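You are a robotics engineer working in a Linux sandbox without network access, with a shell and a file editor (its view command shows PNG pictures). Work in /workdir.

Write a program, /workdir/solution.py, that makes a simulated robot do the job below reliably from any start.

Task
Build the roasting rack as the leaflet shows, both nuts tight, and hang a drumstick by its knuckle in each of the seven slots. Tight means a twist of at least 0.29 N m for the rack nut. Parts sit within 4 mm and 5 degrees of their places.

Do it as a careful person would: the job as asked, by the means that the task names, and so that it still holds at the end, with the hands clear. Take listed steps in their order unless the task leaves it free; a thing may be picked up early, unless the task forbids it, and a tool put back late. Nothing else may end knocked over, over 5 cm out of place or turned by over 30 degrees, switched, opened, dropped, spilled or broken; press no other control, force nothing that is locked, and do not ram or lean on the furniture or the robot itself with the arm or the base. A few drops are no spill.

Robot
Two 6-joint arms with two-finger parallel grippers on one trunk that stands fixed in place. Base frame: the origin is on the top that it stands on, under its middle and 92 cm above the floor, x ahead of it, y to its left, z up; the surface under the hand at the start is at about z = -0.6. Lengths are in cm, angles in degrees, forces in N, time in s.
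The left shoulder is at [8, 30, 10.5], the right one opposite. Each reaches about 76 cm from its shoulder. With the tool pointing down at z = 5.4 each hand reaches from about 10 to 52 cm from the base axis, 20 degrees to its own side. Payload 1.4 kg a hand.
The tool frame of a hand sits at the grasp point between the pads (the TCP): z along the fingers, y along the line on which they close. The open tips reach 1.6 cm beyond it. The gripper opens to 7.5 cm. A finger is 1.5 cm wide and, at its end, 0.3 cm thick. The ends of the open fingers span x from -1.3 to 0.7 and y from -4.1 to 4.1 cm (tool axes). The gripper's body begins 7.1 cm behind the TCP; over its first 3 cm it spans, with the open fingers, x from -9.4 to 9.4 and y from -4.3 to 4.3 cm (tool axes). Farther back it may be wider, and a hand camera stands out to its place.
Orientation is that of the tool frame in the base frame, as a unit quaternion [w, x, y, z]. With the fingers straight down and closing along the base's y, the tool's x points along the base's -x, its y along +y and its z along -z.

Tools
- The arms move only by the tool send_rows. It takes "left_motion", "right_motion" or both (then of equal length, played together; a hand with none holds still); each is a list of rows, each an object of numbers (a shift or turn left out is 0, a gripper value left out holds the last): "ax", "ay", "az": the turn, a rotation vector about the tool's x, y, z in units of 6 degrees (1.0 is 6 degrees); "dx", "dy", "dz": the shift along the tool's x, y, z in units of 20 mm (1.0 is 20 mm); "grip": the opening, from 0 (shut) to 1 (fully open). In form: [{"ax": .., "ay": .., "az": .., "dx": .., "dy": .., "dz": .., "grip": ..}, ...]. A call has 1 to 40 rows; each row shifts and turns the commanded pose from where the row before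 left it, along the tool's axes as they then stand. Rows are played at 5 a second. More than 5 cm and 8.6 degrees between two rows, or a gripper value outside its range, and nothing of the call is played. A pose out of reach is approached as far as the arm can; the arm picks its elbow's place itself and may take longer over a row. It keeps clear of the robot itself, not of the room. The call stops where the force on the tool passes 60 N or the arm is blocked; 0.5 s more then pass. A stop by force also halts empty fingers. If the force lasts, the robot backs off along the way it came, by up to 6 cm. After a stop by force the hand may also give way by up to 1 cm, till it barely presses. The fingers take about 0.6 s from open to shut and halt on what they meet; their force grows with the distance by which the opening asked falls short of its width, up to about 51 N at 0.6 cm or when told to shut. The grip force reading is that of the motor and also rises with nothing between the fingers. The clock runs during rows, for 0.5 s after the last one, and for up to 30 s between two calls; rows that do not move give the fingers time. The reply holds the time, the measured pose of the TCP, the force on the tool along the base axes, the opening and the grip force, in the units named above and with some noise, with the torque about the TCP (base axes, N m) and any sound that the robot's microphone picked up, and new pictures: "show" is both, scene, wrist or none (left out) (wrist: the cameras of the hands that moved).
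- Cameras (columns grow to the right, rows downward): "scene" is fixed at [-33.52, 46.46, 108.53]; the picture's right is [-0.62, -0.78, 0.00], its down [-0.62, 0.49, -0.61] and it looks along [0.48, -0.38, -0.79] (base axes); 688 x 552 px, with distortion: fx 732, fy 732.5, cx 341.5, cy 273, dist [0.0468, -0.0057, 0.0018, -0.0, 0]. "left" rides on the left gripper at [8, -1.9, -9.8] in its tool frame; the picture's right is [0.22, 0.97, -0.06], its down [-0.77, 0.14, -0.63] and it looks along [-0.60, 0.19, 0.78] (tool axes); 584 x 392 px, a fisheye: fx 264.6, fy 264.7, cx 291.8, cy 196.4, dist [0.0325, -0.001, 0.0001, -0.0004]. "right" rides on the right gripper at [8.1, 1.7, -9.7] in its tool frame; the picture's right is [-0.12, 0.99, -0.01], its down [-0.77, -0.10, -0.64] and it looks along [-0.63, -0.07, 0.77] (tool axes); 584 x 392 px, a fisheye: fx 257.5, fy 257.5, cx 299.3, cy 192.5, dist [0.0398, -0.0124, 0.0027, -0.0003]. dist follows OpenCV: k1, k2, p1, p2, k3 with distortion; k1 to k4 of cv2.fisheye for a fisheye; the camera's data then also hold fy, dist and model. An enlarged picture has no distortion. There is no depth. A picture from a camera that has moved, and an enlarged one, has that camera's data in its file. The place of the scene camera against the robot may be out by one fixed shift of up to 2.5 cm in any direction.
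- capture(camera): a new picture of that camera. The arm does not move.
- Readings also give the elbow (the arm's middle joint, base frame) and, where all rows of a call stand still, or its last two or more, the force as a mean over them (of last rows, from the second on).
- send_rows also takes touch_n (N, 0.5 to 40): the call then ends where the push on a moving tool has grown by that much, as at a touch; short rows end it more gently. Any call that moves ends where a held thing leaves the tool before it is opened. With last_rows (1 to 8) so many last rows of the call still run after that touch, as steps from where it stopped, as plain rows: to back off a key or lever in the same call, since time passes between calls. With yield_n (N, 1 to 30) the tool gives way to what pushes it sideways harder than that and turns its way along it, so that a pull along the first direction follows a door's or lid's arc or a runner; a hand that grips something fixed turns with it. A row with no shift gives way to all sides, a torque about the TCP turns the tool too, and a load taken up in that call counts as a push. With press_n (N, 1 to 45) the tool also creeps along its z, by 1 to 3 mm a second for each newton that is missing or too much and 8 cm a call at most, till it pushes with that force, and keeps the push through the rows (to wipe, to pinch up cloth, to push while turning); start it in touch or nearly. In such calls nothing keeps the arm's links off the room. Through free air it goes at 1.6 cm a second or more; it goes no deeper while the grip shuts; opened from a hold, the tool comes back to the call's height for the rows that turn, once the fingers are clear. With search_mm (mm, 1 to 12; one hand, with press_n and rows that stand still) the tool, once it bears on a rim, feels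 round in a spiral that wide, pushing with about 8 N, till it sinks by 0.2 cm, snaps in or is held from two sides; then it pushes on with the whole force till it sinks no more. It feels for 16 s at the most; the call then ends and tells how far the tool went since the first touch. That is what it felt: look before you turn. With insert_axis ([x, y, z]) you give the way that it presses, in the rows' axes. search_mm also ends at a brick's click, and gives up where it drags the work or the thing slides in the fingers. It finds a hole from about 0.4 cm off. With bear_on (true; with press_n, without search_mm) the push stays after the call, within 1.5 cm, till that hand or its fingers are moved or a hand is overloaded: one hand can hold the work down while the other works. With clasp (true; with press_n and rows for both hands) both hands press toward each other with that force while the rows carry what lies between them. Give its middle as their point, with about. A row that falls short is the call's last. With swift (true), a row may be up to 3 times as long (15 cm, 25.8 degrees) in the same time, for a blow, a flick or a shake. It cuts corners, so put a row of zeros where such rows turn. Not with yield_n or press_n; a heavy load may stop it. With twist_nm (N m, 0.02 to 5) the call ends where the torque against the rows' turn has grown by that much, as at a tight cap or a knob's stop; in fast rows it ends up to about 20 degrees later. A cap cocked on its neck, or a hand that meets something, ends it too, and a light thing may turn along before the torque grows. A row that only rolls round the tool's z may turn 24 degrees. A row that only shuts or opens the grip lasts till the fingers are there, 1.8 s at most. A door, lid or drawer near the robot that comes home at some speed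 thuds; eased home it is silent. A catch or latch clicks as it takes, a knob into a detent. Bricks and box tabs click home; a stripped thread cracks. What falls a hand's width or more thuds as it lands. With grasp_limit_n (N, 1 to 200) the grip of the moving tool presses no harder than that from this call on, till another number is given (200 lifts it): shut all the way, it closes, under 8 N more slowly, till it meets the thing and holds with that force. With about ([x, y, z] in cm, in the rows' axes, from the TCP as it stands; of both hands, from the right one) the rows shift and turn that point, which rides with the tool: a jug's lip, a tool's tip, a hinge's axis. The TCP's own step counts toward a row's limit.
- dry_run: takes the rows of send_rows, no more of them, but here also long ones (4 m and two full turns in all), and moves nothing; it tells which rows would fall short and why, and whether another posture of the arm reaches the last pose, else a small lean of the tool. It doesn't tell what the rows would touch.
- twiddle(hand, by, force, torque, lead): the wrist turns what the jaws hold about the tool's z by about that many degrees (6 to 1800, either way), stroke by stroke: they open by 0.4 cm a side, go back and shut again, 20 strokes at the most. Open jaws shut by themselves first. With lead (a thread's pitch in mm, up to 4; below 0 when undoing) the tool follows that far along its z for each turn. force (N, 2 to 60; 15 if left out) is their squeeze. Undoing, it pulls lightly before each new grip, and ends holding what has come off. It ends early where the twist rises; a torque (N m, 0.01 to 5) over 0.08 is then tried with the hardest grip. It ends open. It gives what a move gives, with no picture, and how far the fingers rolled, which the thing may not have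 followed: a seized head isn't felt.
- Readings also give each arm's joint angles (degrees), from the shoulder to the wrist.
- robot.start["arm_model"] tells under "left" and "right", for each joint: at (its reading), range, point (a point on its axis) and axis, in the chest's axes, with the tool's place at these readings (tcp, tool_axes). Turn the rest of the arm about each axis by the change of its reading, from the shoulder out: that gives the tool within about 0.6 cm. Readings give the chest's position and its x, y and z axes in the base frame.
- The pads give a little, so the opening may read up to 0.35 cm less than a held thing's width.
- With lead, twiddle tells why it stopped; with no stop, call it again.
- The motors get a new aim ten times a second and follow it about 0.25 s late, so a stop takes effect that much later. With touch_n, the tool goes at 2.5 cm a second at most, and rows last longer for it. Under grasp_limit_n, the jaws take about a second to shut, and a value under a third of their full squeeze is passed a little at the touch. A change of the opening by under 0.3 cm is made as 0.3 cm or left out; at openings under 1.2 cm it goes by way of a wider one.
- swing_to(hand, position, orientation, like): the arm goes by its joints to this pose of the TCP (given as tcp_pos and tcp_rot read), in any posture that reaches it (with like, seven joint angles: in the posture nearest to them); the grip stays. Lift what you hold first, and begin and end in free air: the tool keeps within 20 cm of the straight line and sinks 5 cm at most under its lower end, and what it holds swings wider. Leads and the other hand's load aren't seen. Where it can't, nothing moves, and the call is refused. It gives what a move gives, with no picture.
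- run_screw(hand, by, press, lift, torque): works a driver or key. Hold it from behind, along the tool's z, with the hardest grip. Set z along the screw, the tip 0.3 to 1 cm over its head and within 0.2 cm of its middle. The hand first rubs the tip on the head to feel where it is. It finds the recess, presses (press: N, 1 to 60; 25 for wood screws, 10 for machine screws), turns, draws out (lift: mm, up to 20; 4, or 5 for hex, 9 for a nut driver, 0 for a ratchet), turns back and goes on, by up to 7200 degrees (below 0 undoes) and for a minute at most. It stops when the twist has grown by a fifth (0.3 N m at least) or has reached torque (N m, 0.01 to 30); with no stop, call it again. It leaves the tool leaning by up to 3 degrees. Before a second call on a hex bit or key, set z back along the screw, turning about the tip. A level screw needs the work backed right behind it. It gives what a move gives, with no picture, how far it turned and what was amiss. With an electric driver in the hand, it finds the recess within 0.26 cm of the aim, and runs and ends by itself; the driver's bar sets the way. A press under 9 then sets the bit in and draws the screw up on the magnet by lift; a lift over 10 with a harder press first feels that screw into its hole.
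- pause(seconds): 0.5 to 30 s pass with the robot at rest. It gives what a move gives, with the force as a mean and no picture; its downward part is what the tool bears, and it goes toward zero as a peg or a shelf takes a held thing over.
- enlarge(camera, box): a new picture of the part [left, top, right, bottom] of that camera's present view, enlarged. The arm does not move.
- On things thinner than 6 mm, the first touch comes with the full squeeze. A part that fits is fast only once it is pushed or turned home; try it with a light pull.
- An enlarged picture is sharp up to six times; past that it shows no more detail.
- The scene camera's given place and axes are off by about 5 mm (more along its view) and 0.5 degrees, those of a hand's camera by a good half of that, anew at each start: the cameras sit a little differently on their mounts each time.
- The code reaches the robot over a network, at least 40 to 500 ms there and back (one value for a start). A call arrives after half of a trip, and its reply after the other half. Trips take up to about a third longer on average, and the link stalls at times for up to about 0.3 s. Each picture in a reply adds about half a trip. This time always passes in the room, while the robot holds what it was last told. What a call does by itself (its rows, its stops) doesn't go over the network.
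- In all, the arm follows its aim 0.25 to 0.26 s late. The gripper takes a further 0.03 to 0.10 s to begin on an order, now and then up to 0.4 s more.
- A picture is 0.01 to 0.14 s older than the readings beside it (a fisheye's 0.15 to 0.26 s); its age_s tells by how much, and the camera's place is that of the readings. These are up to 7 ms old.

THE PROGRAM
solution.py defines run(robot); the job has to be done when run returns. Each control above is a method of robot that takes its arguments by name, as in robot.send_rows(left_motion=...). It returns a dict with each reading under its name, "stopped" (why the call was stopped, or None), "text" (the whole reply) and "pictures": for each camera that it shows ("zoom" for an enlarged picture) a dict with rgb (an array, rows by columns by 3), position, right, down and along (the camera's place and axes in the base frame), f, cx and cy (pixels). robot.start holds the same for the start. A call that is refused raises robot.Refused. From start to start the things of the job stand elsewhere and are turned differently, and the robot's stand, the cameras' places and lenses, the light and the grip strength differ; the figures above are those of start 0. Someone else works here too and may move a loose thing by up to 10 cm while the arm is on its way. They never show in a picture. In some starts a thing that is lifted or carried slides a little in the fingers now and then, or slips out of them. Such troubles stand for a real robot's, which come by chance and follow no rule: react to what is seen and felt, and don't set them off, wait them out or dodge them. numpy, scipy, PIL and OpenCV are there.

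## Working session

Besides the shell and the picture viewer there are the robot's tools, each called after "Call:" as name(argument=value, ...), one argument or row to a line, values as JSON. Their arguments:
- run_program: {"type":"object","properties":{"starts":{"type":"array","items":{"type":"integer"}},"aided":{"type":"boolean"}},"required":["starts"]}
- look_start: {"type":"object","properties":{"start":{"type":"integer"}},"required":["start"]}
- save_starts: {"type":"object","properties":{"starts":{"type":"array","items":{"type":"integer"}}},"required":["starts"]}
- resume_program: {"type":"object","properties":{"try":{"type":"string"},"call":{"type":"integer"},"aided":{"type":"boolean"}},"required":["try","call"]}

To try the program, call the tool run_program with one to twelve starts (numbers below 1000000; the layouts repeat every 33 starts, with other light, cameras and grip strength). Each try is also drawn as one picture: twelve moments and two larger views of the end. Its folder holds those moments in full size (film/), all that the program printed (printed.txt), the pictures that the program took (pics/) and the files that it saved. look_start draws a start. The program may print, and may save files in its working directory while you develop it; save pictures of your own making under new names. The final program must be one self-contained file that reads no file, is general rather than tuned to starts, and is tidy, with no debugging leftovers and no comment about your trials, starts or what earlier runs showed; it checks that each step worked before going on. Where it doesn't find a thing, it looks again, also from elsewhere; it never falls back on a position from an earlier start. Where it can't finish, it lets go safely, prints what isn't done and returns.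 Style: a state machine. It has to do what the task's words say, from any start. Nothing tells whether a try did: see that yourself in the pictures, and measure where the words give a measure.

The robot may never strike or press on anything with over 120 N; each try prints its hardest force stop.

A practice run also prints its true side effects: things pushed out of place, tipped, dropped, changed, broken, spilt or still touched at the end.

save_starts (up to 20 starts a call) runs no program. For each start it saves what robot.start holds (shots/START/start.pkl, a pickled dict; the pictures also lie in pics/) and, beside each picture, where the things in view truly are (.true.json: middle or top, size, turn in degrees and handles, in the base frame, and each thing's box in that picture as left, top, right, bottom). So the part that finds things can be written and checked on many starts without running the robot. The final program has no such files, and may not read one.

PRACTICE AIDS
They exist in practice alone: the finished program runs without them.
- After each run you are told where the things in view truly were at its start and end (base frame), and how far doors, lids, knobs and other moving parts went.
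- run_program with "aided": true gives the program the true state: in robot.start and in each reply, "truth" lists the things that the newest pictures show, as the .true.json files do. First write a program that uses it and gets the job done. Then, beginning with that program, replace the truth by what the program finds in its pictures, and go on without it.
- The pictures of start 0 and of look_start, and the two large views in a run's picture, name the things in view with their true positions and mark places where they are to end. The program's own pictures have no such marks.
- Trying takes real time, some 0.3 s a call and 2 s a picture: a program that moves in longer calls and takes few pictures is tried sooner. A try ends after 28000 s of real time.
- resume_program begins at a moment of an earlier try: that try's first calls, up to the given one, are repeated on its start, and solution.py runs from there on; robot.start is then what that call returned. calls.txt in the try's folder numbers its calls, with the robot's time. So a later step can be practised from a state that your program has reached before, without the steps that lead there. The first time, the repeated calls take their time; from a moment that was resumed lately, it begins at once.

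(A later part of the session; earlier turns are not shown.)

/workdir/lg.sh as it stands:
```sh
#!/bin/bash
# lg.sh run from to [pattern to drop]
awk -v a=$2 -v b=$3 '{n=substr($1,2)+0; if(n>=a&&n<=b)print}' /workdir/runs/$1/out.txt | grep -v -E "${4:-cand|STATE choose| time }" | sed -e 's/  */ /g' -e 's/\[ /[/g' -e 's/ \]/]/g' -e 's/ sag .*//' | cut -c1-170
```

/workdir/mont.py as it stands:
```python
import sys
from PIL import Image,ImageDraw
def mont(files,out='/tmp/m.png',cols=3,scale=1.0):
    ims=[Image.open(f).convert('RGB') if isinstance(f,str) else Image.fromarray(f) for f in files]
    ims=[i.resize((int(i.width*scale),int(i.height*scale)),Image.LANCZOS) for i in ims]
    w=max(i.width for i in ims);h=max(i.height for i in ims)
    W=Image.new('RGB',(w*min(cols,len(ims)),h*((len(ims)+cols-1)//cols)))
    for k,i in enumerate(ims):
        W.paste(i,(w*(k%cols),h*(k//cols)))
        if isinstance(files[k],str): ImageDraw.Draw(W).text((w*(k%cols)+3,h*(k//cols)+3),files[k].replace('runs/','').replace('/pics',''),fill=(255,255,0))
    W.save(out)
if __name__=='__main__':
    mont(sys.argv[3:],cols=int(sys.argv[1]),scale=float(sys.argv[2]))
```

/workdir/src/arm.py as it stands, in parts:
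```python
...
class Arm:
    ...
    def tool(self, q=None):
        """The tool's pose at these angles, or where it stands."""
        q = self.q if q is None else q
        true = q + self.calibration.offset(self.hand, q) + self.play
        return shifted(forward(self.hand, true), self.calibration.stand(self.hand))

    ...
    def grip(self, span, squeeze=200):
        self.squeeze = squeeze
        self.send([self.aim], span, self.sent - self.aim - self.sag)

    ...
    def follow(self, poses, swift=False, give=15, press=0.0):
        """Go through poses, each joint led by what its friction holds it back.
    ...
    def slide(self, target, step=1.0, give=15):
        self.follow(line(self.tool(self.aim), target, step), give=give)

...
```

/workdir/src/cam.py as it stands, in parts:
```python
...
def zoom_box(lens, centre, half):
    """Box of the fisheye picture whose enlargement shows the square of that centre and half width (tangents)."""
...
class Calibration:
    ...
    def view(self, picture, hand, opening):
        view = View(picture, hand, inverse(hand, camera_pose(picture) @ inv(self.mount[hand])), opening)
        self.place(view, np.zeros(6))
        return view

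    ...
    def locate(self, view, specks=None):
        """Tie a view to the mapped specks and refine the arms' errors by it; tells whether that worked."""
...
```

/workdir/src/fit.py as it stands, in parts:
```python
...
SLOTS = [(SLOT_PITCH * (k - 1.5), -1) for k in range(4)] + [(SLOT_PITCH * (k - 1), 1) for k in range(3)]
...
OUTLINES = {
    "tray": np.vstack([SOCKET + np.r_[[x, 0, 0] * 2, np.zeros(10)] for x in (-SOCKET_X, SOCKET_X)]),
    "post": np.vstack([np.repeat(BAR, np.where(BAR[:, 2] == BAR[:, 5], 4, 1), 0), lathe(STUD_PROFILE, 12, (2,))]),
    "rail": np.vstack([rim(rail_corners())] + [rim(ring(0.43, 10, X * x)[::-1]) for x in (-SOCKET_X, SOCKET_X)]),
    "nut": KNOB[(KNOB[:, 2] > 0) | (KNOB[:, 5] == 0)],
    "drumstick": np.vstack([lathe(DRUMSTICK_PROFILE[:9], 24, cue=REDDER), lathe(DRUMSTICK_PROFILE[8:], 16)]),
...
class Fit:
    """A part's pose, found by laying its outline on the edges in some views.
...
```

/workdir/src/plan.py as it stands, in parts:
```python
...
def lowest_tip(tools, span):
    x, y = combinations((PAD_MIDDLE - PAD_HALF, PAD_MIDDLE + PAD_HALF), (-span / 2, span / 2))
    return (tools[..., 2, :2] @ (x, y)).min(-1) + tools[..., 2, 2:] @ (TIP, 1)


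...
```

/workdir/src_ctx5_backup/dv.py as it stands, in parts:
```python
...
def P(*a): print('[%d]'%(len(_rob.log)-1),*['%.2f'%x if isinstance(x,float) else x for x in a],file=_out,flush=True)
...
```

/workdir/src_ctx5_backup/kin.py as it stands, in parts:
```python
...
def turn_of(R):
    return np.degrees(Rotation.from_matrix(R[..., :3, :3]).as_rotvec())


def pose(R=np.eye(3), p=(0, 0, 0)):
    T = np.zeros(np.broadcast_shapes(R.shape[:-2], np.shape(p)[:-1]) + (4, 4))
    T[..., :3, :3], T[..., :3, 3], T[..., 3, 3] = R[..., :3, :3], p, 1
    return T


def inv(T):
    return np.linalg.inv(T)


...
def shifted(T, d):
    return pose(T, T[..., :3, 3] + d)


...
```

```bash
cd /workdir && cat src/arm.py && cat b.sh jq.py && cat src/dv.py src/rec.py
```

```text
# --------------------------------------------------------------------- arms
class Trouble(Exception):
    """A step did not go as planned."""


FULL_OPENING = 7.5
FRICTION, STIFFNESS = np.array([0.15, 0.55, 0.52, 0.35, 0.3, 0.27]), np.array([80, 80, 75, 10, 10, 10])
FINGER_BALLS = np.array([(x, y, z, r) for y, z, r, xs in (
    (0.15, 1.2, 0.4, (-0.6, 0.3)), (0.45, 0, 0.55, (-1.3, 0.2)), (0.85, -1.5, 0.9, (-2.7, -1.4, -0.1)),
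    (1.4, -3.3, 1.4, (-4.4, -2.5, -0.6)), (1.8, -5.3, 1.8, (-7, -4, -1))) for x in xs])
HAND_BALLS = np.array([(*p, 1.9) for p in ring(3.3, 7, (-4.4, 0, -8))] + [(-4.4, 0, z, 3.3) for z in (-10, -14, -18)])
N_HAND_BALLS = 2 * len(FINGER_BALLS) + len(HAND_BALLS) + 3
LINK_BALLS = {1: np.array([(0, 0, z, 4.5) for z in (17, 24)]),
              2: np.array([(x, 0, 5.5, 4.2) for x in (2, 8, 14, 20, 24.5)]),
              3: np.array([(0, 0, -6, 4.5), (4, 0, -6, 4.0), (-4, 0, -6, 4.0)])}
WIDE = (0, -0.85), 1.1


def dangle(tool, hold):
    """The pose into which a drumstick swings when its knuckle is held lightly."""
    y, knuckle = tool[..., :3, 1], (tool @ hold @ (0, 0, KNUCKLE_MIDDLE, 1))[..., :3]
    x = unit(np.cross(y, Z))
    return pose(np.stack([x, y, np.cross(x, y)], -1), knuckle - KNUCKLE_MIDDLE * np.cross(x, y))


class Arm:
    """One arm. Its joint angles are those of the motors; its poses are the true ones."""

    def __init__(self, robot, hand, calibration):
        self.robot, self.hand, self.calibration = robot, hand, calibration
        self.lens, self.reply = robot.start["pictures"][hand], robot.start
        self.aim = self.sent = self.q
        self.span, self.squeeze, self.sag, self.play = FULL_OPENING, 200, np.zeros(6), np.zeros(6)
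        self.load = self.by = self.hold = self.grasped = self.lift = self.wide = None
        self.rest, self.idle_twists = np.array([0.0, -20, 84, 86, 0, 0]), [0.06]

    @property
    def q(self):
        return inverse(self.hand, read_pose(self.reply, self.hand))

    @property
    def opening(self):
        return self.reply[self.hand + "_opening"]

    @property
    def grip_force(self):
        return self.reply[self.hand + "_finger_force"]

    @property
    def force(self):
        return np.array(self.reply.get(self.hand + "_mean force") or self.reply[self.hand + "_wrist_force"])

    @property
    def torque(self):
        return np.array(self.reply[self.hand + "_ft_torque"])

    def tool(self, q=None):
        """The tool's pose at these angles, or where it stands."""
        q = self.q if q is None else q
        true = q + self.calibration.offset(self.hand, q) + self.play
        return shifted(forward(self.hand, true), self.calibration.stand(self.hand))

    def angles(self, poses):
        q = inverse(self.hand, shifted(poses, -self.calibration.stand(self.hand))) - self.play
        return q - self.calibration.offset(self.hand, q - self.calibration.offset(self.hand, q))

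    def nearest(self, poses, give=15):
        """Joint angles along poses; at a joint's limit the tool keeps its place and turns by up to so many degrees."""
        def misfit(q, target):
            off = inv(target) @ self.tool(q)
            return np.r_[60 * off[:3, 3], turn_of(off) * (1.4, 1, 1)]

        path = np.vstack([self.aim, self.angles(poses)])
        for k in np.nonzero(slack(path[1:]) < 0)[0]:
            guess = np.clip(path[k + 1] if slack(path[k + 1]) > -30 else path[k], LOW, HIGH)
            fit = optimize.least_squares(misfit, guess, bounds=(LOW, HIGH), args=(poses[k],), ftol=1e-3, max_nfev=25)
            if norm(fit.fun) > give:
                raise Trouble("a pose is out of reach")
            path[k + 1] = fit.x
        return path[1:]

    def balls(self, q, span=None):
        """Centres and radii of balls over the fingers (tips first), hand and links; with no span given also over the load."""
        load = self.load if span is None else None
        finger = FINGER_BALLS + (0, (max(self.span, self.opening) if span is None else span) / 2, 0, 0)
        eye = self.calibration.camera(self.hand)[:3, 3]
        hand = [np.stack([finger, finger * (1, -1, 1, 1)], 1).reshape(-1, 4), HAND_BALLS,
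                np.c_[np.linspace(eye + (0.8, 0, -0.7), (2, 0, -12.5), 3), [1.6, 1.4, 1.4]]]
        if load:
            hand.append(np.c_[apply(self.hold, load.balls[:, :3]), load.balls[:, 3]])
        frames, groups = chain(self.hand, q + self.calibration.offset(self.hand, q)), {6: np.vstack(hand), **LINK_BALLS}
        centres = [g[:, :3] @ frames[k][..., :3, :3].swapaxes(-1, -2) + frames[k][..., None, :3, 3] for k, g in groups.items()]
        radii = [g[:, 3] for g in groups.values()]
        if load and self.by == "knuckle":
            hanging = dangle(frames[6], self.hold)
            centres.append(load.balls[:, :3] @ hanging[..., :3, :3].swapaxes(-1, -2) + hanging[..., None, :3, 3])
            radii.append(load.balls[:, 3])
        return np.concatenate(centres, -2) + self.calibration.stand(self.hand), np.concatenate(radii)

    def send(self, path, span=None, lead=0.0, swift=False):
        """Play a row for each of these joint angles, led by so many degrees; the first row sets the fingers' span."""
        orders = np.vstack([self.sent, np.clip(path + self.sag + lead, LOW - 1.5, HIGH + 1.5)])
        poses, longest = forward(self.hand, orders), np.array([4.8, 8.3]) * (3 if swift else 1)
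        poses = np.concatenate([poses[:1]] + [line(a, b, *longest) for a, b in zip(poses, poses[1:])])
        steps = inv(poses[:-1]) @ poses[1:]
        rows = [dict(zip(("ax", "ay", "az", "dx", "dy", "dz"), map(float, r)))
                for r in np.c_[turn_of(steps) / 6, steps[:, :3, 3] / 2]]
        if span is not None:
            self.span, rows[0]["grip"] = span, float(np.clip(span / FULL_OPENING, 0, 1))
        self.wide = None
        for first in range(0, len(rows), 40):
            self.reply = self.robot.send_rows(swift=swift, grasp_limit_n=self.squeeze,
                                              **{self.hand + "_motion": rows[first:first + 40]})
            why = self.reply["stopped"] or "out of reach" in self.reply["text"] and "the arm fell short"
            if why:
                self.start_afresh()
                raise Trouble(why)
        self.aim, self.sent = np.array(path[-1]), orders[-1]

    def start_afresh(self):
        """After a call that ended early, make the pose that is read the one from which the next rows start."""
        self.aim = self.sent = self.q
        with contextlib.suppress(self.robot.Refused):
            self.reply = self.robot.swing_to(hand=self.hand, position=self.reply[self.hand + "_tcp_pos"],
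                                             orientation=self.reply[self.hand + "_tcp_rot"])

    def wait(self, rows=2):
        self.send([self.aim] * rows, lead=self.sent - self.aim - self.sag)

    def grip(self, span, squeeze=200):
        self.squeeze = squeeze
        self.send([self.aim], span, self.sent - self.aim - self.sag)

    def pinch(self, squeeze):
        """Shut the fingers lightly. They keep the force of their first touch, so it may take some goes from close by."""
        self.grip(0, 1)
        for gap in (0.38, 0.35, 0.41) * 3:
            if self.grip_force > squeeze + 1.4:
                self.grip(self.opening + gap, 1)
                self.grip(0, 1)
        self.squeeze = squeeze

    def sweep(self, way):
        """Go through joint angles, starting and ending each stretch softly."""
        corners, path, speed = np.vstack([self.aim, way]), [], 2.5 if self.load else 4.0
        for a, b in zip(corners, corners[1:]):
            poses = forward(self.hand, np.linspace(a, b, 9))
            steps = inv(poses[:-1]) @ poses[1:]
            length = np.maximum(norm(steps[:, :3, 3]), norm(turn_of(steps)) / 1.8).sum()
            pace = np.minimum(np.arange(1, math.ceil(length / speed) + 3), 3.0)
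            pace = np.cumsum(np.minimum(pace, pace[::-1]))
            path.append(a + np.outer(pace / pace[-1], b - a))
        self.play = np.zeros(6)
        self.send(np.vstack(path))

    def follow(self, poses, swift=False, give=15, press=0.0):
        """Go through poses, each joint led by what its friction holds it back.

        To press, the joints are led so that the tool would sink by so many cm and pushes straight down where it can't."""
        path = self.nearest(np.asarray(poses), give)
        moved = path - np.vstack([[self.q] * 3, path])[:-3]
        rise = (forward(self.hand, path[:, None] + np.eye(6) / 2) - forward(self.hand, path[:, None] - np.eye(6) / 2))[..., 2, 3]
        bearing = rise / STIFFNESS * (-press / (rise ** 2 / STIFFNESS).sum(1))[:, None]
        self.send(path, lead=FRICTION * np.tanh(moved / 0.15) + bearing, swift=swift)

    def slide(self, target, step=1.0, give=15):
        self.follow(line(self.tool(self.aim), target, step), give=give)

    def bear(self, target, press):
        self.slide(target, 0.2)
        self.follow([target] * 4, press=press * np.arange(1, 5) / 4)

    def circle(self, centre, radius, press):
        self.follow(shifted(centre, [*ring(radius, 10, 0)[np.arange(11) % 10], (0, 0, 0)]), press=press)

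    def creep(self, target, points=(0, 0, 0), within=0.08, tries=4):
        """Work against sag and friction until the readings put these points of the tool on the target."""
        for _ in range(tries):
            if norm((apply(self.tool(), points) - apply(target, points)) * (1, 1, 0.6)).max() < within:
                break
            self.follow([target])
            self.sag = np.clip(self.sag + 0.4 * (self.aim - self.q), -1, 1)

    def picture(self, centre, half):
        reply = self.robot.enlarge(camera=self.hand, box=zoom_box(self.lens, centre, half))
        return self.calibration.view(reply["pictures"]["zoom"], self.hand, self.opening)

    def glance(self):
        """A wide picture from where the hand stands; it also tells the joints' play."""
        if self.wide is None:
            self.wide = self.picture(*WIDE)
            self.calibration.locate(self.wide)
            self.play = self.wide.play
        return self.wide

    def look(self, points, margin=1.0):
        """A picture that is enlarged on these points."""
        wide = self.glance()
        seen = apply(inv(wide.T), np.reshape(points, (-1, 3)))
        depth = np.maximum(seen[:, 2:], 0.45 * norm(seen)[:, None])
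        lo, hi = ((seen[:, :2] - margin) / depth).min(0), ((seen[:, :2] + margin) / depth).max(0)
        hi[1] = max(hi[1], 2 * WIDE[0][1] - lo[1])
        view = self.picture((lo + hi) / 2, np.clip((hi - lo).max() / 2, 0.25, 1.4))
        self.calibration.place(view, wide.play)
        view.doubt = wide.doubt
        return view
#!/bin/bash
# b.sh [resume_run call [stop_state [hookfile]]]
cd /workdir; (for f in kin cam fit find arm room plan job rec dv $4; do cat src/$f.py; done; echo "RESUME,OFFSET,STOP='$1',${2:-0},'$3'") > solution.py; python -c "import ast;ast.parse(open('/workdir/solution.py').read())"; python -m pyflakes solution.py 2>/dev/null | head
# jq.py run from to : commanded vs read joint angles per call
import sys,pickle
exec(open('/workdir/src/kin.py').read())
np.set_printoptions(precision=2,suppress=True,linewidth=220)
def table(run):
    L=pickle.load(open(f'/workdir/runs/{run}/log.pkl','rb')); C={h:read_pose(L[0][2],h) for h in SIDE}; out=[]
    for i,(n,k,r) in enumerate(L):
        if n=='swing_to': C[k['hand']]=read_pose({k['hand']+'_tcp_pos':k['position'],k['hand']+'_tcp_rot':k['orientation']},k['hand'])
        if n=='send_rows':
            h='left' if 'left_motion' in k else 'right'; rows=k[h+'_motion']
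            for w in rows: C[h]=C[h]@pose(turn(np.array([w['ax'],w['ay'],w['az']])*6),np.array([w['dx'],w['dy'],w['dz']])*2)
            out.append((i,h,len(rows),inverse(h,C[h]),inverse(h,read_pose(r,h)),r,rows[0].get('grip')))
    return out
if __name__=='__main__':
    for i,h,n,c,q,r,g in table(sys.argv[1]):
        if int(sys.argv[2])<=i<=int(sys.argv[3]):
            f=lambda v,d=1:' '.join('%.*f'%(d,x) for x in v)
            print(i,h[0],n,'q',f(q),'| c-q',f(c-q),'| p',f(r[h+'_tcp_pos']),'| F',f(r[h+'_wrist_force'],0),'tz %.2f'%r[h+'_ft_torque'][2],'op %.2f'%r[h+'_opening'],'' if g is None else 'G%.1f'%(g*7.5),r['stopped'] or '')

import os as _os, traceback as _tb, sys as _sys, glob as _glob, json as _json
_out=open('out.txt','w'); _rob=None; _t0=_tm.time()
def P(*a): print('[%d]'%(len(_rob.log)-1),*['%.2f'%x if isinstance(x,float) else x for x in a],file=_out,flush=True)
_nfit=[0]; CAP=7000
def show(s,guess):
    _nfit[0]+=1; D=inv(s.frame)@s.T@inv(guess)@s.frame; views=s.views
    P('  fit%d'%_nfit[0],[n for n,o in OUTLINES.items() if o is s.outline][0],s.T[:3,3],'d',D[:3,3],turn_of(D),'sup',s.support,float(s.merit),s.pieces,''.join('L' if v.doubt<.1 else '-' for v in views))
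    ims=[]
    for v in views[-3:]:
        im=v.rgb[...,::-1].copy()
        for e in visible_edges(s.outline,s.T,s.scale,v)[0]:
            cv2.polylines(im,[np.clip(v.project(apply(s.T,np.array([e[0]*.75+e[1]*.25,e[0]*.25+e[1]*.75])))*16,-1e6,1e6).astype(np.int32).reshape(-1,1,2)],False,(0,255,0),1,cv2.LINE_AA,4)
        ims.append(cv2.resize(im,(584,584)))
    if ims: cv2.imwrite('fit%03d.jpg'%_nfit[0],np.hstack(ims))
_refit=refit
def refit(o,v,guess,*a):
    f=_refit(o,v,guess,*a); show(f,guess); return f
def dump(o):
    if isinstance(o,Rec): return 'robot'
    if isinstance(o,type) and globals().get(o.__name__) is o: return 'class '+o.__name__
    if isinstance(o,Exception): return 'trouble'
    if o is _rob.Refused: return 'class Trouble'
def checkpoint(name,J):
    V=J.__dict__.pop('views',None)
    if V: _pk.dump((J.calibration.__dict__,[v.__getstate__() for v in V],[]),open('cal.pkl','wb'))
    if name in('choose','rise','recover'): return
    P('time',_rob.log[-1][2].get('clock'),int(_tm.time()-_t0))
    p=_pk.Pickler(open('ck_%d.pkl'%(len(_rob.log)-1+OFFSET),'wb')); p.persistent_id=dump; p.dump(J); _rob.save()
    if name==STOP or _tm.time()-_t0>CAP or len(J.troubles)>9: print('CUT'); raise KeyboardInterrupt
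def restore(f):
    u=_pk.Unpickler(open(f,'rb')); u.persistent_load=lambda i:_rob if i=='robot' else Trouble() if i=='trouble' else globals()[i[6:]]; return u.load()
View.__getstate__=lambda s:dict(s.__dict__,cache={})
def run(robot):
    global _rob
    _rob=robot=Rec(robot)
    try:
        if RESUME:
            J=restore('/workdir/runs/%s/ck_%d.pkl'%(RESUME,OFFSET)); st=J.state; Job.rise=lambda s:(HOOK(s) or st)
        else: J=Job(robot)
        J.run()
    except KeyboardInterrupt: pass
    except Exception: P(_tb.format_exc()); print('EXC')
    finally: robot.save()
def HOOK(J): pass

import pickle as _pk, time as _tm
np.set_printoptions(precision=2, suppress=True, linewidth=200)
class Rec:
    def __init__(s, robot):
        s.r = robot; s.start = robot.start; s.Refused = robot.Refused; s.log = [('start', {}, s.strip(robot.start))]
    def strip(s, r):
        o = dict(r); o['pictures'] = {c: {k: v for k, v in p.items() if k != 'rgb'} for c, p in (r.get('pictures') or {}).items()}
        return o
    def __getattr__(s, n):
        def f(**k):
            t = _tm.time(); r = getattr(s.r, n)(**k); o = s.strip(r); o['wall'] = _tm.time() - t
            s.log.append((n, k, o))
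            for w in ('thud', 'crack', 'click', 'heard', 'sound'):
                if w in r['text']: i = r['text'].index(w); P('SOUND', r['text'][max(i - 40, 0):i + 60].replace('\n', ' | ')); break
            return r
        return f
    def save(s):
        _pk.dump(s.log, open('log.pkl', 'wb'))
```

```bash
cd /workdir && python jq.py 026_start45 798 838; sed -n 800,840p runs/026_start45/calls.txt | cut -c1-150; tail -32 runs/027_start45/calls.txt | cut -c1-120 | head -16; grep -n "^83[0-9]" runs/027_start45/calls.txt | cut -c1-120 | head
```

```text
798 r 1 q 65.0 1.0 96.7 71.0 19.8 53.9 | c-q -0.0 0.1 -0.3 -0.1 0.1 0.0 | p 16.5 -2.0 15.3 | F -1 0 -0 tz 0.00 op 3.42 G3.4 
799 r 7 q 65.2 2.7 84.5 81.0 19.8 54.0 | c-q -0.2 1.0 -1.2 0.6 0.3 -0.2 | p 16.5 -2.0 19.8 | F -0 -1 -2 tz 0.01 op 3.42  
802 r 1 q 65.1 2.9 84.1 81.5 19.8 54.0 | c-q -0.1 0.7 -0.8 0.2 0.3 -0.2 | p 16.5 -2.0 19.9 | F -0 -2 -2 tz -0.01 op 3.94 G4.0 
803 r 32 q -11.8 18.1 94.7 67.6 4.6 -80.8 | c-q -0.3 0.6 0.2 -0.3 0.0 -0.6 | p 40.7 -31.5 8.0 | F -1 0 1 tz 0.06 op 3.94  
806 r 7 q -12.1 21.2 102.7 57.2 3.0 -81.5 | c-q 0.2 0.5 0.4 -0.2 -0.4 -0.8 | p 40.4 -32.0 2.7 | F -0 0 2 tz -0.02 op 3.94  
807 r 1 q -12.1 21.0 102.8 57.6 3.0 -81.7 | c-q 0.3 -0.3 0.2 0.1 -0.3 -0.6 | p 40.3 -32.0 2.7 | F -1 -0 -0 tz 0.02 op 3.94  
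808 r 1 q -12.0 21.1 102.8 57.5 3.0 -81.9 | c-q 0.3 -0.1 0.3 -0.2 -0.3 -0.6 | p 40.3 -32.0 2.7 | F 0 0 0 tz 0.03 op 3.94  
809 r 1 q -12.0 21.1 102.8 57.5 3.0 -81.8 | c-q 0.3 -0.3 0.4 -0.2 -0.4 -0.7 | p 40.3 -32.0 2.7 | F 0 0 1 tz -0.01 op 3.94  
810 r 1 q -12.0 21.1 102.8 57.5 3.0 -81.9 | c-q 0.4 -0.3 0.5 -0.2 -0.5 -0.7 | p 40.3 -32.0 2.7 | F 0 -1 1 tz 0.05 op 3.94  
811 r 1 q -11.9 21.1 103.0 57.5 2.6 -82.2 | c-q 0.3 -0.2 0.3 -0.2 -0.1 -0.4 | p 40.2 -32.0 2.6 | F -0 1 0 tz 0.02 op 2.18 G0.0 
812 r 1 q -11.9 21.1 102.9 57.5 2.6 -82.2 | c-q 0.3 -0.3 0.4 -0.2 -0.1 -0.4 | p 40.3 -32.0 2.6 | F 1 -0 1 tz -0.01 op 2.59 G2.6 
813 r 1 q -11.9 21.0 103.1 57.4 2.5 -82.0 | c-q 0.3 -0.2 0.3 -0.1 -0.1 -0.6 | p 40.2 -32.0 2.6 | F -1 0 0 tz 0.00 op 2.08 G0.0 
814 r 1 q -11.9 21.0 103.1 57.4 2.5 -82.2 | c-q 0.3 -0.1 0.2 -0.1 -0.1 -0.4 | p 40.2 -32.0 2.6 | F 1 -1 0 tz 0.00 op 2.46 G2.4 
815 r 1 q -11.9 21.0 103.1 57.4 2.5 -82.2 | c-q 0.3 -0.1 0.2 -0.1 -0.1 -0.4 | p 40.2 -32.0 2.6 | F 1 -0 1 tz -0.02 op 2.21 G0.0 
816 r 15 q -5.0 16.8 81.1 83.4 2.3 -89.1 | c-q 0.3 0.9 -1.5 0.9 0.1 -0.5 | p 40.4 -28.0 14.5 | F -3 1 -2 tz 0.00 op 2.21  
819 r 27 q 53.3 -0.2 91.2 74.9 -7.5 -37.8 | c-q 0.3 -0.6 0.0 -0.5 -0.6 0.2 | p 22.9 -6.4 18.1 | F 1 1 1 tz 0.00 op 2.14  
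822 r 5 q 56.8 -3.7 100.6 68.3 -7.8 -40.8 | c-q 0.0 -0.4 -0.1 -0.5 0.3 -0.3 | p 21.0 -6.0 15.5 | F 1 2 1 tz 0.01 op 2.14  
825 r 1 q 56.7 -3.6 100.6 68.5 -7.5 -40.8 | c-q 0.0 0.2 -1.1 0.0 0.2 -0.3 | p 20.9 -6.0 15.5 | F -0 -1 -1 tz -0.01 op 2.14  
826 r 1 q 56.9 -3.5 100.0 68.5 -7.6 -40.9 | c-q -0.1 -0.1 -0.8 -0.3 -0.0 -0.3 | p 21.0 -5.8 15.7 | F -1 -2 -3 tz 0.02 op 2.14  
827 r 1 q 56.9 -3.6 100.1 68.5 -7.7 -40.9 | c-q -0.3 -0.3 -0.4 -0.2 0.2 -0.0 | p 21.0 -5.8 15.8 | F 1 1 0 tz -0.02 op 2.14  
828 r 5 q 60.6 -5.0 101.4 69.2 -8.5 -44.7 | c-q 0.3 -0.2 -0.2 0.3 -0.5 -0.6 | p 19.1 -5.5 15.7 | F 0 0 -1 tz 0.06 op 2.14  
829 r 2 q 60.8 -4.9 102.7 67.9 -8.7 -44.9 | c-q -0.0 0.6 -0.1 -0.4 -0.2 -0.0 | p 19.1 -5.5 15.1 | F 0 -0 1 tz 0.03 op 2.14  
832 r 1 q 60.7 -4.9 102.7 67.9 -8.5 -44.8 | c-q 0.0 0.0 -0.3 -0.2 -0.2 -0.4 | p 19.1 -5.5 15.1 | F 1 -0 -0 tz 0.01 op 2.14  
833 r 1 q 60.7 -4.9 102.7 67.9 -8.5 -45.1 | c-q 0.0 -0.0 -0.3 -0.2 -0.2 -0.1 | p 19.1 -5.4 15.1 | F 0 -0 -0 tz 0.01 op 3.46 G3.4 
834 r 7 q 60.7 -3.3 90.9 77.7 -8.5 -45.0 | c-q 0.1 0.9 -1.2 0.7 0.1 -0.6 | p 19.1 -5.4 19.6 | F -1 -2 -2 tz 0.02 op 3.46  
837 l 1 q -0.4 -20.1 85.1 85.1 0.6 0.4 | c-q 0.9 -0.1 -1.0 0.7 -0.7 -0.9 | p 26.8 30.0 28.1 | F -0 -1 -1 tz 0.04 op 4.00 G4.0 
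838 r 10 q -0.5 -20.0 84.6 85.4 0.1 -0.2 | c-q 0.5 -0.1 -0.9 0.4 -0.1 -0.1 | p 26.8 -30.1 28.2 | F 0 1 -2 tz -0.05 op 3.46  
800 1442.1 s enlarge
801 1442.7 s enlarge
802 1444.7 s send_rows
803 1452.0 s send_rows
804 1452.4 s enlarge
805 1453.0 s enlarge
806 1455.7 s send_rows
807 1456.8 s send_rows
808 1457.9 s send_rows
809 1458.9 s send_rows
810 1460.0 s send_rows
811 1462.1 s send_rows
812 1463.2 s send_rows
813 1464.5 s send_rows
814 1466.1 s send_rows
815 1467.4 s send_rows
816 1471.4 s send_rows
817 1471.8 s enlarge
818 1472.6 s enlarge
819 1479.4 s send_rows
820 1479.8 s enlarge
821 1480.4 s enlarge
822 1482.9 s send_rows
823 1483.2 s enlarge
824 1483.8 s enlarge
825 1485.3 s send_rows
826 1486.3 s send_rows
827 1487.5 s send_rows
828 1489.3 s send_rows
829 1490.6 s send_rows
830 1491.0 s enlarge
831 1491.5 s enlarge
832 1492.9 s send_rows
833 1494.2 s send_rows
834 1496.5 s send_rows
835 1496.9 s enlarge
836 1497.6 s enlarge
837 1499.4 s send_rows
838 1502.3 s send_rows
839 1506.6 s send_rows
840 1507.0 s enlarge
820 1479.8 s enlarge
821 1480.4 s enlarge
822 1482.9 s send_rows
823 1483.2 s enlarge
824 1483.8 s enlarge
825 1485.3 s send_rows
826 1486.3 s send_rows
827 1487.5 s send_rows
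828 1489.3 s send_rows
829 1490.6 s send_rows
830 1493.7 s send_rows
831 1495.6 s send_rows
832 1495.9 s enlarge
833 1496.6 s enlarge
834 1497.2 s enlarge
835 1497.8 s enlarge
830:830 1493.7 s send_rows
831:831 1495.6 s send_rows
832:832 1495.9 s enlarge
833:833 1496.6 s enlarge
834:834 1497.2 s enlarge
835:835 1497.8 s enlarge
836:836 1499.0 s send_rows
837:837 1499.4 s enlarge
838:838 1500.8 s send_rows
839:839 1501.2 s enlarge
```

```bash
cd /workdir && ls runs/027_start45/film; cat creep.py; python creep.py 026_start45 600 900
```

```text
00_0s.png
01_37s.png
02_88s.png
03_165s.png
04_245s.png
05_343s.png
06_534s.png
07_735s.png
08_909s.png
09_1067s.png
10_1318s.png
11_1510s.png
# creep.py run from to : y of every hung knuckle in each wide view
from off import *
import sys,re
name=sys.argv[1]; R=Run(name); txt=open(R.d+'/out.txt').read()
hung=[(int(m[1]),eval(m[2])) for m in re.finditer(r'\[(\d+)\] hung (\(.*?\))',txt)]
last=None
for c in R.calls:
    if not int(sys.argv[2])<=c<=int(sys.argv[3]) or R.L[c-1][0]=='enlarge': continue
    ck=min([k for k in R.cks if k>=c] or [R.cks[-1]])
    if ck!=last: J=R.load(ck); last=ck
    v=R.view(c)
    if norm(v.eye-J.rail.T[:3,3])>26: continue
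    f=Fit(OUTLINES['rail'],[v],J.rail.T,J.scale,pose(p=J.rail.T[:3,3]),(.25,.25,.02,.4,.4,1))
    if f.support<.5 or f.pieces<15: continue
    s=''
    for slot in SLOTS:
        if not any(k<=c+1 and abs(sl[0]-slot[0])<.1 and sl[1]==slot[1] for k,sl in hung): s+='      .'; continue
        g0=f.T@pose(p=np.array([slot[0],slot[1]*2.1,0])*J.scale)
        k=Fit(OUTLINES['knuckle'],[v],g0,J.scale,g0,(.1,.4,.02,1,1,0))
        s+='  %5.2f'%((inv(f.T)@k.T)[1,3]/J.scale) if k.support>.65 and k.pieces>20 else '      ?'
    print(c,v.hand[0],s,'rail',f.T[:3,3],[sl for k,sl in hung if k==c+1])
608 l       .      .      .      .      .      .      . rail [19.33  1.21 13.45] []
611 l       .      .      .      .      .      .      . rail [19.37  1.2  13.45] []
615 r       .      .      .      .      .      .      . rail [19.32  1.23 13.45] []
619 l       .      .      .      .      .      .      . rail [19.39  1.22 13.46] []
623 l       .      .      .      .      .      .      . rail [19.45  1.26 13.46] []
628 r       .      .      .      .      .      .      . rail [19.27  1.25 13.45] []
634 l       .      .      .      .      .      .      . rail [19.28  1.27 13.45] []
647 l       .      .      .      .      .      .      . rail [19.36  1.2  13.45] []
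650 l       .      .      .      .      .      .      . rail [19.38  1.2  13.45] []
654 r       .      .      .      .      .      .      . rail [19.32  1.24 13.45] []
657 r       .      .      .      .      .      .      . rail [19.42  1.18 13.45] []
676 l       .      .      .      .      .      .      . rail [19.3   1.21 13.47] []
679 l       .      .      .      .      .      .      . rail [19.26  1.22 13.46] []
685 l       .      .      .      .      .      .      . rail [19.32  1.22 13.47] []
688 l       .      .      .      .      .      .      . rail [19.29  1.22 13.47] []
695 l       .      .      .      .      .      .      . rail [19.3   1.22 13.47] []
700 l       .  -1.63      .      .      .      .      . rail [19.31  1.23 13.46] [(-2.9, -1)]
714 r       .  -1.69      .      .      .      .      . rail [19.38  1.16 13.48] []
717 r       .  -1.71      .      .      .      .      . rail [19.38  1.15 13.49] []
725 r       .      ?      .      .      .      .      . rail [19.4   1.1  13.49] []
730 r       .  -1.73      .  -1.98      .      .      . rail [19.35  1.18 13.49] [(8.7, -1)]
746 l       .  -1.49      .      ?      .      .      . rail [19.17  1.25 13.46] []
749 l       .  -1.50      .      ?      .      .      . rail [19.18  1.24 13.46] []
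754 l       .  -1.69      .      ?      .      .      . rail [19.3   1.21 13.46] []
759 l   -1.71  -1.55      .      ?      .      .      . rail [19.21  1.23 13.46] [(-8.7, -1)]
782 r   -1.85  -1.71      .  -1.93      .      .      . rail [19.34  1.26 13.46] []
785 r   -1.83  -1.68      .  -1.99      .      .      . rail [19.33  1.2  13.47] []
795 r       ?      ?      .  -2.39      .      .      . rail [19.35  1.2  13.47] []
800 r       ?  -2.50  -2.15  -2.97      .      .      . rail [19.31  1.2  13.47] [(2.9, -1)]
820 r       ?  -2.55  -2.09  -2.96      .      .      . rail [19.25  1.27 13.44] []
823 r       ?  -2.45  -2.00  -2.91      .      .      . rail [19.21  1.28 13.44] []
830 r       ?  -2.47  -2.00  -2.90      .      .      . rail [19.15  1.27 13.44] []
835 r   -3.02      ?  -2.88      ?      .      .   1.90 rail [19.26  1.27 13.45] [(5.8, 1)]
851 l   -3.19      ?      ?      ?      .      .      ? rail [19.29  1.2  13.44] []
854 l       ?      ?      ?      ?      .      .      ? rail [19.3   1.24 13.45] []
857 l   -3.19      ?      ?      ?      .      .      ? rail [19.3   1.21 13.44] []
860 l   -2.97      ?      ?      ?      .      .      ? rail [19.29  1.22 13.45] []
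863 l   -3.02      ?      ?      ?      .      .      ? rail [19.22  1.23 13.45] []
866 l       ?      ?      ?      ?      .      .      ? rail [19.27  1.34 13.45] []
869 l   -3.18      ?      ?      ?      .      .      ? rail [19.3   1.21 13.43] []
873 l       ?      ?      ?      ?      .      .      ? rail [19.3   1.27 13.44] []
876 l   -3.00      ?      ?      ?      .      .      ? rail [19.23  1.24 13.46] []
879 l       ?      ?      ?      ?      .      .      ? rail [19.29  1.23 13.45] []
882 l   -3.02      ?      ?      ?      .      .      ? rail [19.23  1.23 13.45] []
885 l   -2.79      ?      ?      ?      .      .      ? rail [19.21  1.27 13.45] []
888 l   -3.04      ?      ?      ?      .      .      ? rail [19.24  1.24 13.45] []
891 l       ?      ?      ?      ?      .      .      ? rail [19.34  1.21 13.45] []
894 l   -3.06      ?      ?      ?      .      .      ? rail [19.28  1.24 13.45] []
897 l   -3.07      ?      ?      ?      .      .      ? rail [19.3   1.21 13.44] []
```

View /workdir/runs/027_start45/film.png

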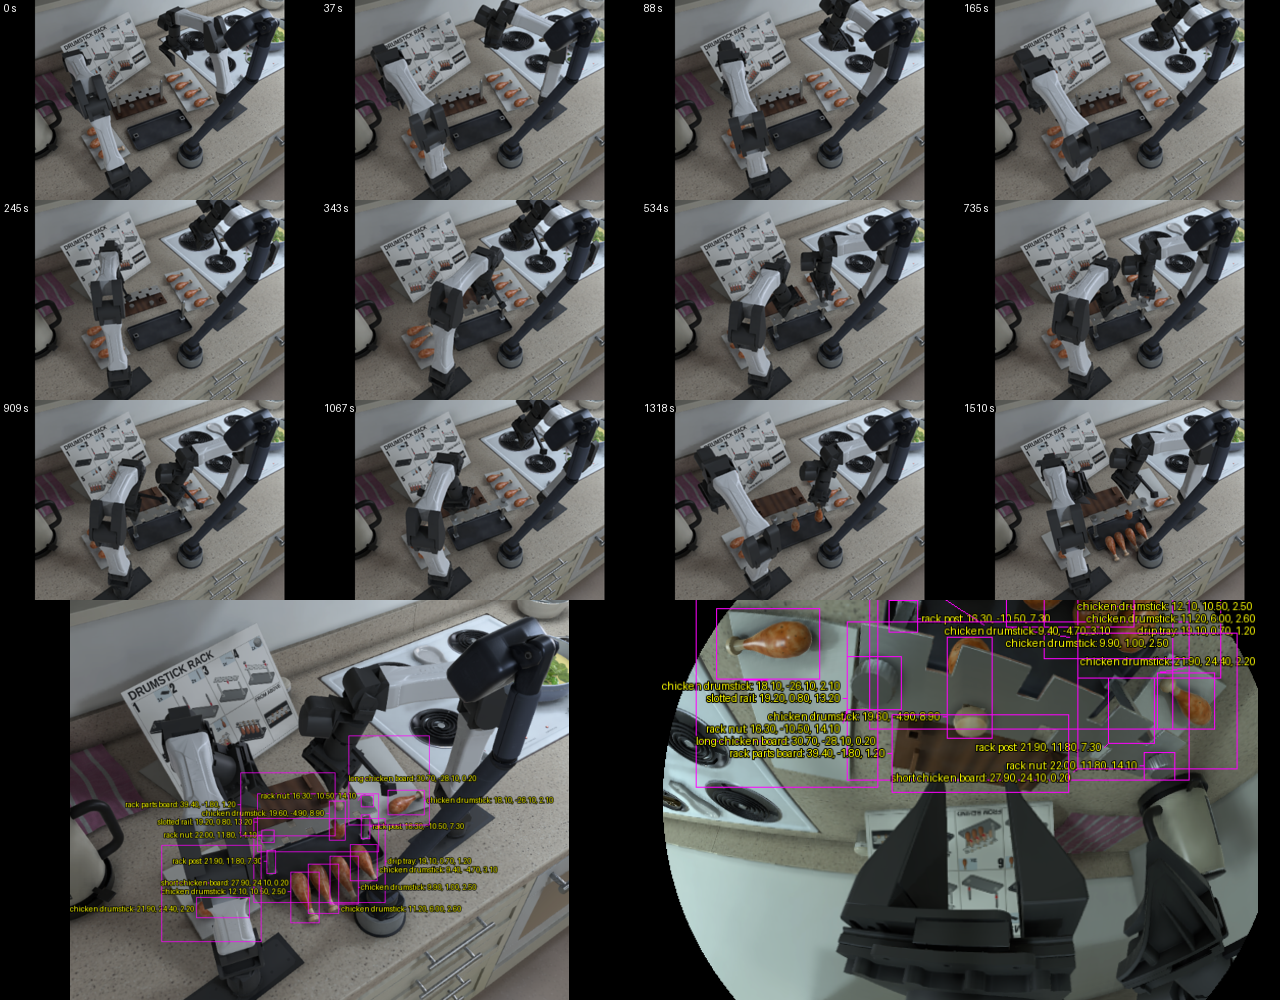

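```bash
cd /workdir && cat > src/h3.py <<'E'
CMD=[60.753, -4.242, 102.557, 67.559, -8.893, -44.958]
MODE=0
def HOOK(J):
    left,right=J.arms
    for a in J.arms: a.reply=_rob.start
    right.aim=right.sent=np.array(CMD); right.sag=np.zeros(6); right.span=0; right.squeeze=5; right.rest=right.aim; right.wide=None
    V=[]; box=zoom_box(right.lens,(0,-.75),1.0)
    def snap(tag,n=1):
        for _ in range(n):
            r=_rob.enlarge(camera='right',box=box); V.append((tag,right.opening,r['pictures']['zoom']))
    if MODE==0: snap('still',12)
    if MODE==1:
        snap('still'); right.slide(shifted(right.tool(),.6*Z)); snap('lifted',8)
    if MODE==2:
        snap('still'); right.follow([right.tool()]*2,press=np.array([.5,1.0])); snap('press',8); right.grip(3.6*J.scale,5); snap('open',4)
    if MODE==3:
        snap('still'); right.grip(3.6*J.scale,5); snap('open',8)
    for n,(tag,o,p) in enumerate(V):
        v=J.calibration.view(p,'right',o); J.calibration.locate(v)
        f=Fit(OUTLINES['rail'],[v],J.rail.T,J.scale,pose(p=J.rail.T[:3,3]),(.25,.25,.02,.4,.4,1)); s=''
        for slot in SLOTS[:4]+SLOTS[6:]:
            ks=[]
            for y in (1.9,2.4,2.9):
                g0=f.T@pose(p=np.array([slot[0],slot[1]*y,0])*J.scale)
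                ks.append(Fit(OUTLINES['knuckle'],[v],g0,J.scale,g0,(.1,.3,.02 if slot[1]<0 else .3,1,1,0)))
            k=max(ks,key=lambda k:k.merit)
            s+='  %5.2f'%((inv(f.T)@k.T)[1,3]/J.scale) if k.support>.6 else '      ?'
        P(tag,s,'z %.2f'%(inv(f.T)@k.T)[2,3],'rail',(inv(J.rail.T)@f.T)[:3,3],turn_of(inv(J.rail.T)@f.T),'tip',lowest_tip(inv(f.T)@v.tool,o))
    raise KeyboardInterrupt
E
./b.sh 026_start45 801 "" h3; ./lg.sh 026_start45 780 840 'fit'
```

```text
[783] upright 19.36 slant 2.62 tilt -0.02 way 122.75 20 0.42 4.70 [0.07 0.02 0.73]
[796] held 2.14 0.50 [0.17 -0.02 0.62] at [0.15 -1.95 0.49]
[801] hung (2.9, -1) [-0.01 -2.12 0.01]
[801] STATE choose
[801] STATE hang_drumstick
[801] time None 2193
[801] fetch knuckle [40.89 -30.68 1.94] right 1.02 z [-0. 0. -1.]
[810] miss [-0.04 0.11 -0.06] [0.5 -1. 0.9]
[815] open 0.09 2.90
[818] upright 19.64 slant 18.88 tilt 0.03 way 16.95 20 0.46 1.70 [0.01 -0.01 0.68]
[821] upright 20.18 slant 0.80 tilt 0.04 way 16.95 20 0.46 7.20 [0.13 -0.01 0.56]
[831] held 2.14 0.63 [0.11 -0.03 0.54] at [0.05 1.95 0.53]
[836] hung (5.8, 1) [0.1 1.81 0.09]
[836] STATE choose
[836] STATE hang_drumstick
[836] time None 2257
[836] fetch knuckle [20.53 20.62 2.04] left 0.88 z [-0.13 -0.48 -0.87]
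```

Call:
resume_program(
  try="026_start45",
  call=829,
)

```text
start 45: the program ran to its end; ended at 1498 s after 12 calls; force stops 0; side effects: drumstick is still touched; drumstick is still touched; picture: runs/028_start45/film.png
truly, at the start (base frame, cm): drip tray middle [19.1, 0.7, 1.2], turned -104.0 degrees; rack post middle [38.1, 9.8, 7.7], turned 75.0 degrees; rack post middle [32.6, -11.3, 7.7], turned 75.0 degrees; slotted rail middle [42.4, -3.0, 1.9], turned 75.0 degrees; chicken drumstick middle [21.9, 24.4, 2.2], turned -16.0 degrees; chicken drumstick middle [29.8, 24.5, 2.2], turned 5.0 degrees; chicken drumstick middle [35.7, 22.3, 2.2], turned -5.0 degrees; chicken drumstick middle [18.1, -26.1, 2.1], turned -3.0 degrees; chicken drumstick middle [25.5, -26.5, 2.1], turned -3.0 degrees; chicken drumstick middle [32.9, -26.9, 2.1], turned -3.0 degrees; chicken drumstick middle [40.2, -27.3, 2.1], turned -3.0 degrees; rack nut middle [38.1, 2.8, 1.4], turned -15.0 degrees; rack nut middle [33.7, -6.0, 1.4], turned -171.0 degrees; long chicken board middle [30.7, -28.1, 0.2], turned -108.0 degrees; short chicken board middle [27.9, 24.1, 0.2], turned -95.0 degrees; kettle switch middle [38.1, 41.9, 3.6], turned to 0.0 degrees (shut 0.0, open 14.0)
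truly, at the end (base frame, cm): drip tray middle [19.1, 0.7, 1.2], turned -104.0 degrees; rack post middle [21.9, 11.9, 7.3], turned -17.0 degrees; rack post middle [16.3, -10.5, 7.3], turned 163.0 degrees; slotted rail middle [19.2, 0.8, 13.2], turned -104.0 degrees; chicken drumstick middle [21.9, 24.4, 2.2], turned -16.0 degrees; chicken drumstick middle [12.4, 10.7, 2.6], turned 74.0 degrees; chicken drumstick middle [11.2, 6.2, 2.5], turned 77.0 degrees; chicken drumstick middle [18.1, -26.1, 2.1], turned -3.0 degrees; chicken drumstick middle [9.9, 1.0, 2.6], turned -86.0 degrees; chicken drumstick middle [9.5, -4.6, 3.2], turned -102.0 degrees; chicken drumstick middle [19.7, -4.9, 9.5], turned 100.0 degrees; rack nut middle [16.3, -10.5, 14.1], turned -113.0 degrees; rack nut middle [21.9, 11.8, 14.1], turned 99.0 degrees; rack parts board middle [39.4, -1.8, 1.2], turned -105.0 degrees; kettle lid middle [48.3, 46.1, 21.3], turned to -0.0 degrees (shut 0.0, open 82.0); short chicken board middle [27.9, 24.1, 0.2], turned -95.0 degrees
truly, parts that move: kettle switch turns from 0 (shut) to 14 (open) degrees: 0 at the start, 0 to 0 on the way, 0 at the end; kettle lid turns from 0 (shut) to 82 (open) degrees: -0 at the start, -0 to -0 on the way, -0 at the end
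```

```bash
cd /workdir && cat runs/028_start45/out.txt; python mont.py 4 0.8 runs/028_start45/pics/*.png
```

```text
[0] STATE rise
[12] still   -2.45  -2.49  -2.00  -2.90   2.43 z 0.23 rail [ 0.01 -0.21  0.01] [ 0.26 -0.08 -0.09] tip -0.16
[12] still   -2.44  -2.58  -2.14  -3.08   2.43 z 0.23 rail [ 0.01 -0.21  0.01] [ 0.26 -0.11 -0.07] tip -0.16
[12] still       ?  -2.72  -2.34      ?   2.44 z 0.21 rail [-0.02 -0.18  0.  ] [ 0.22  0.01 -0.03] tip -0.13
[12] still   -2.08  -2.84  -2.51      ?   2.43 z 0.22 rail [-0.02 -0.18 -0.  ] [ 0.22  0.01 -0.06] tip -0.13
[12] still       ?  -3.14  -2.85      ?   2.21 z 0.29 rail [-0.05 -0.05 -0.02] [-0.44  0.16  0.47] tip -0.07
[12] still   -2.99      ?  -2.79      ?   2.48 z 0.19 rail [-0.03 -0.15  0.  ] [ 0.14  0.1  -0.  ] tip -0.11
[12] still       ?      ?  -2.90      ?   2.48 z 0.18 rail [-0.03 -0.13  0.  ] [0.09 0.07 0.  ] tip -0.11
[12] still       ?      ?  -3.01      ?   2.48 z 0.18 rail [-0.03 -0.13  0.  ] [ 0.08  0.   -0.05] tip -0.13
[12] still       ?      ?      ?      ?   2.25 z 0.28 rail [-0.05 -0.04 -0.  ] [0.1  0.08 0.05] tip -0.09
[12] still       ?      ?      ?      ?   2.11 z 0.28 rail [-0.07  0.12 -0.02] [-0.87  0.17  0.3 ] tip -0.04
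[12] still       ?      ?      ?      ?   2.43 z 0.15 rail [-0.05 -0.06 -0.  ] [-0.03 -0.02 -0.02] tip -0.12
[12] still       ?      ?      ?      ?   2.42 z 0.16 rail [-0.05 -0.05 -0.  ] [0.06 0.08 0.09] tip -0.09
```

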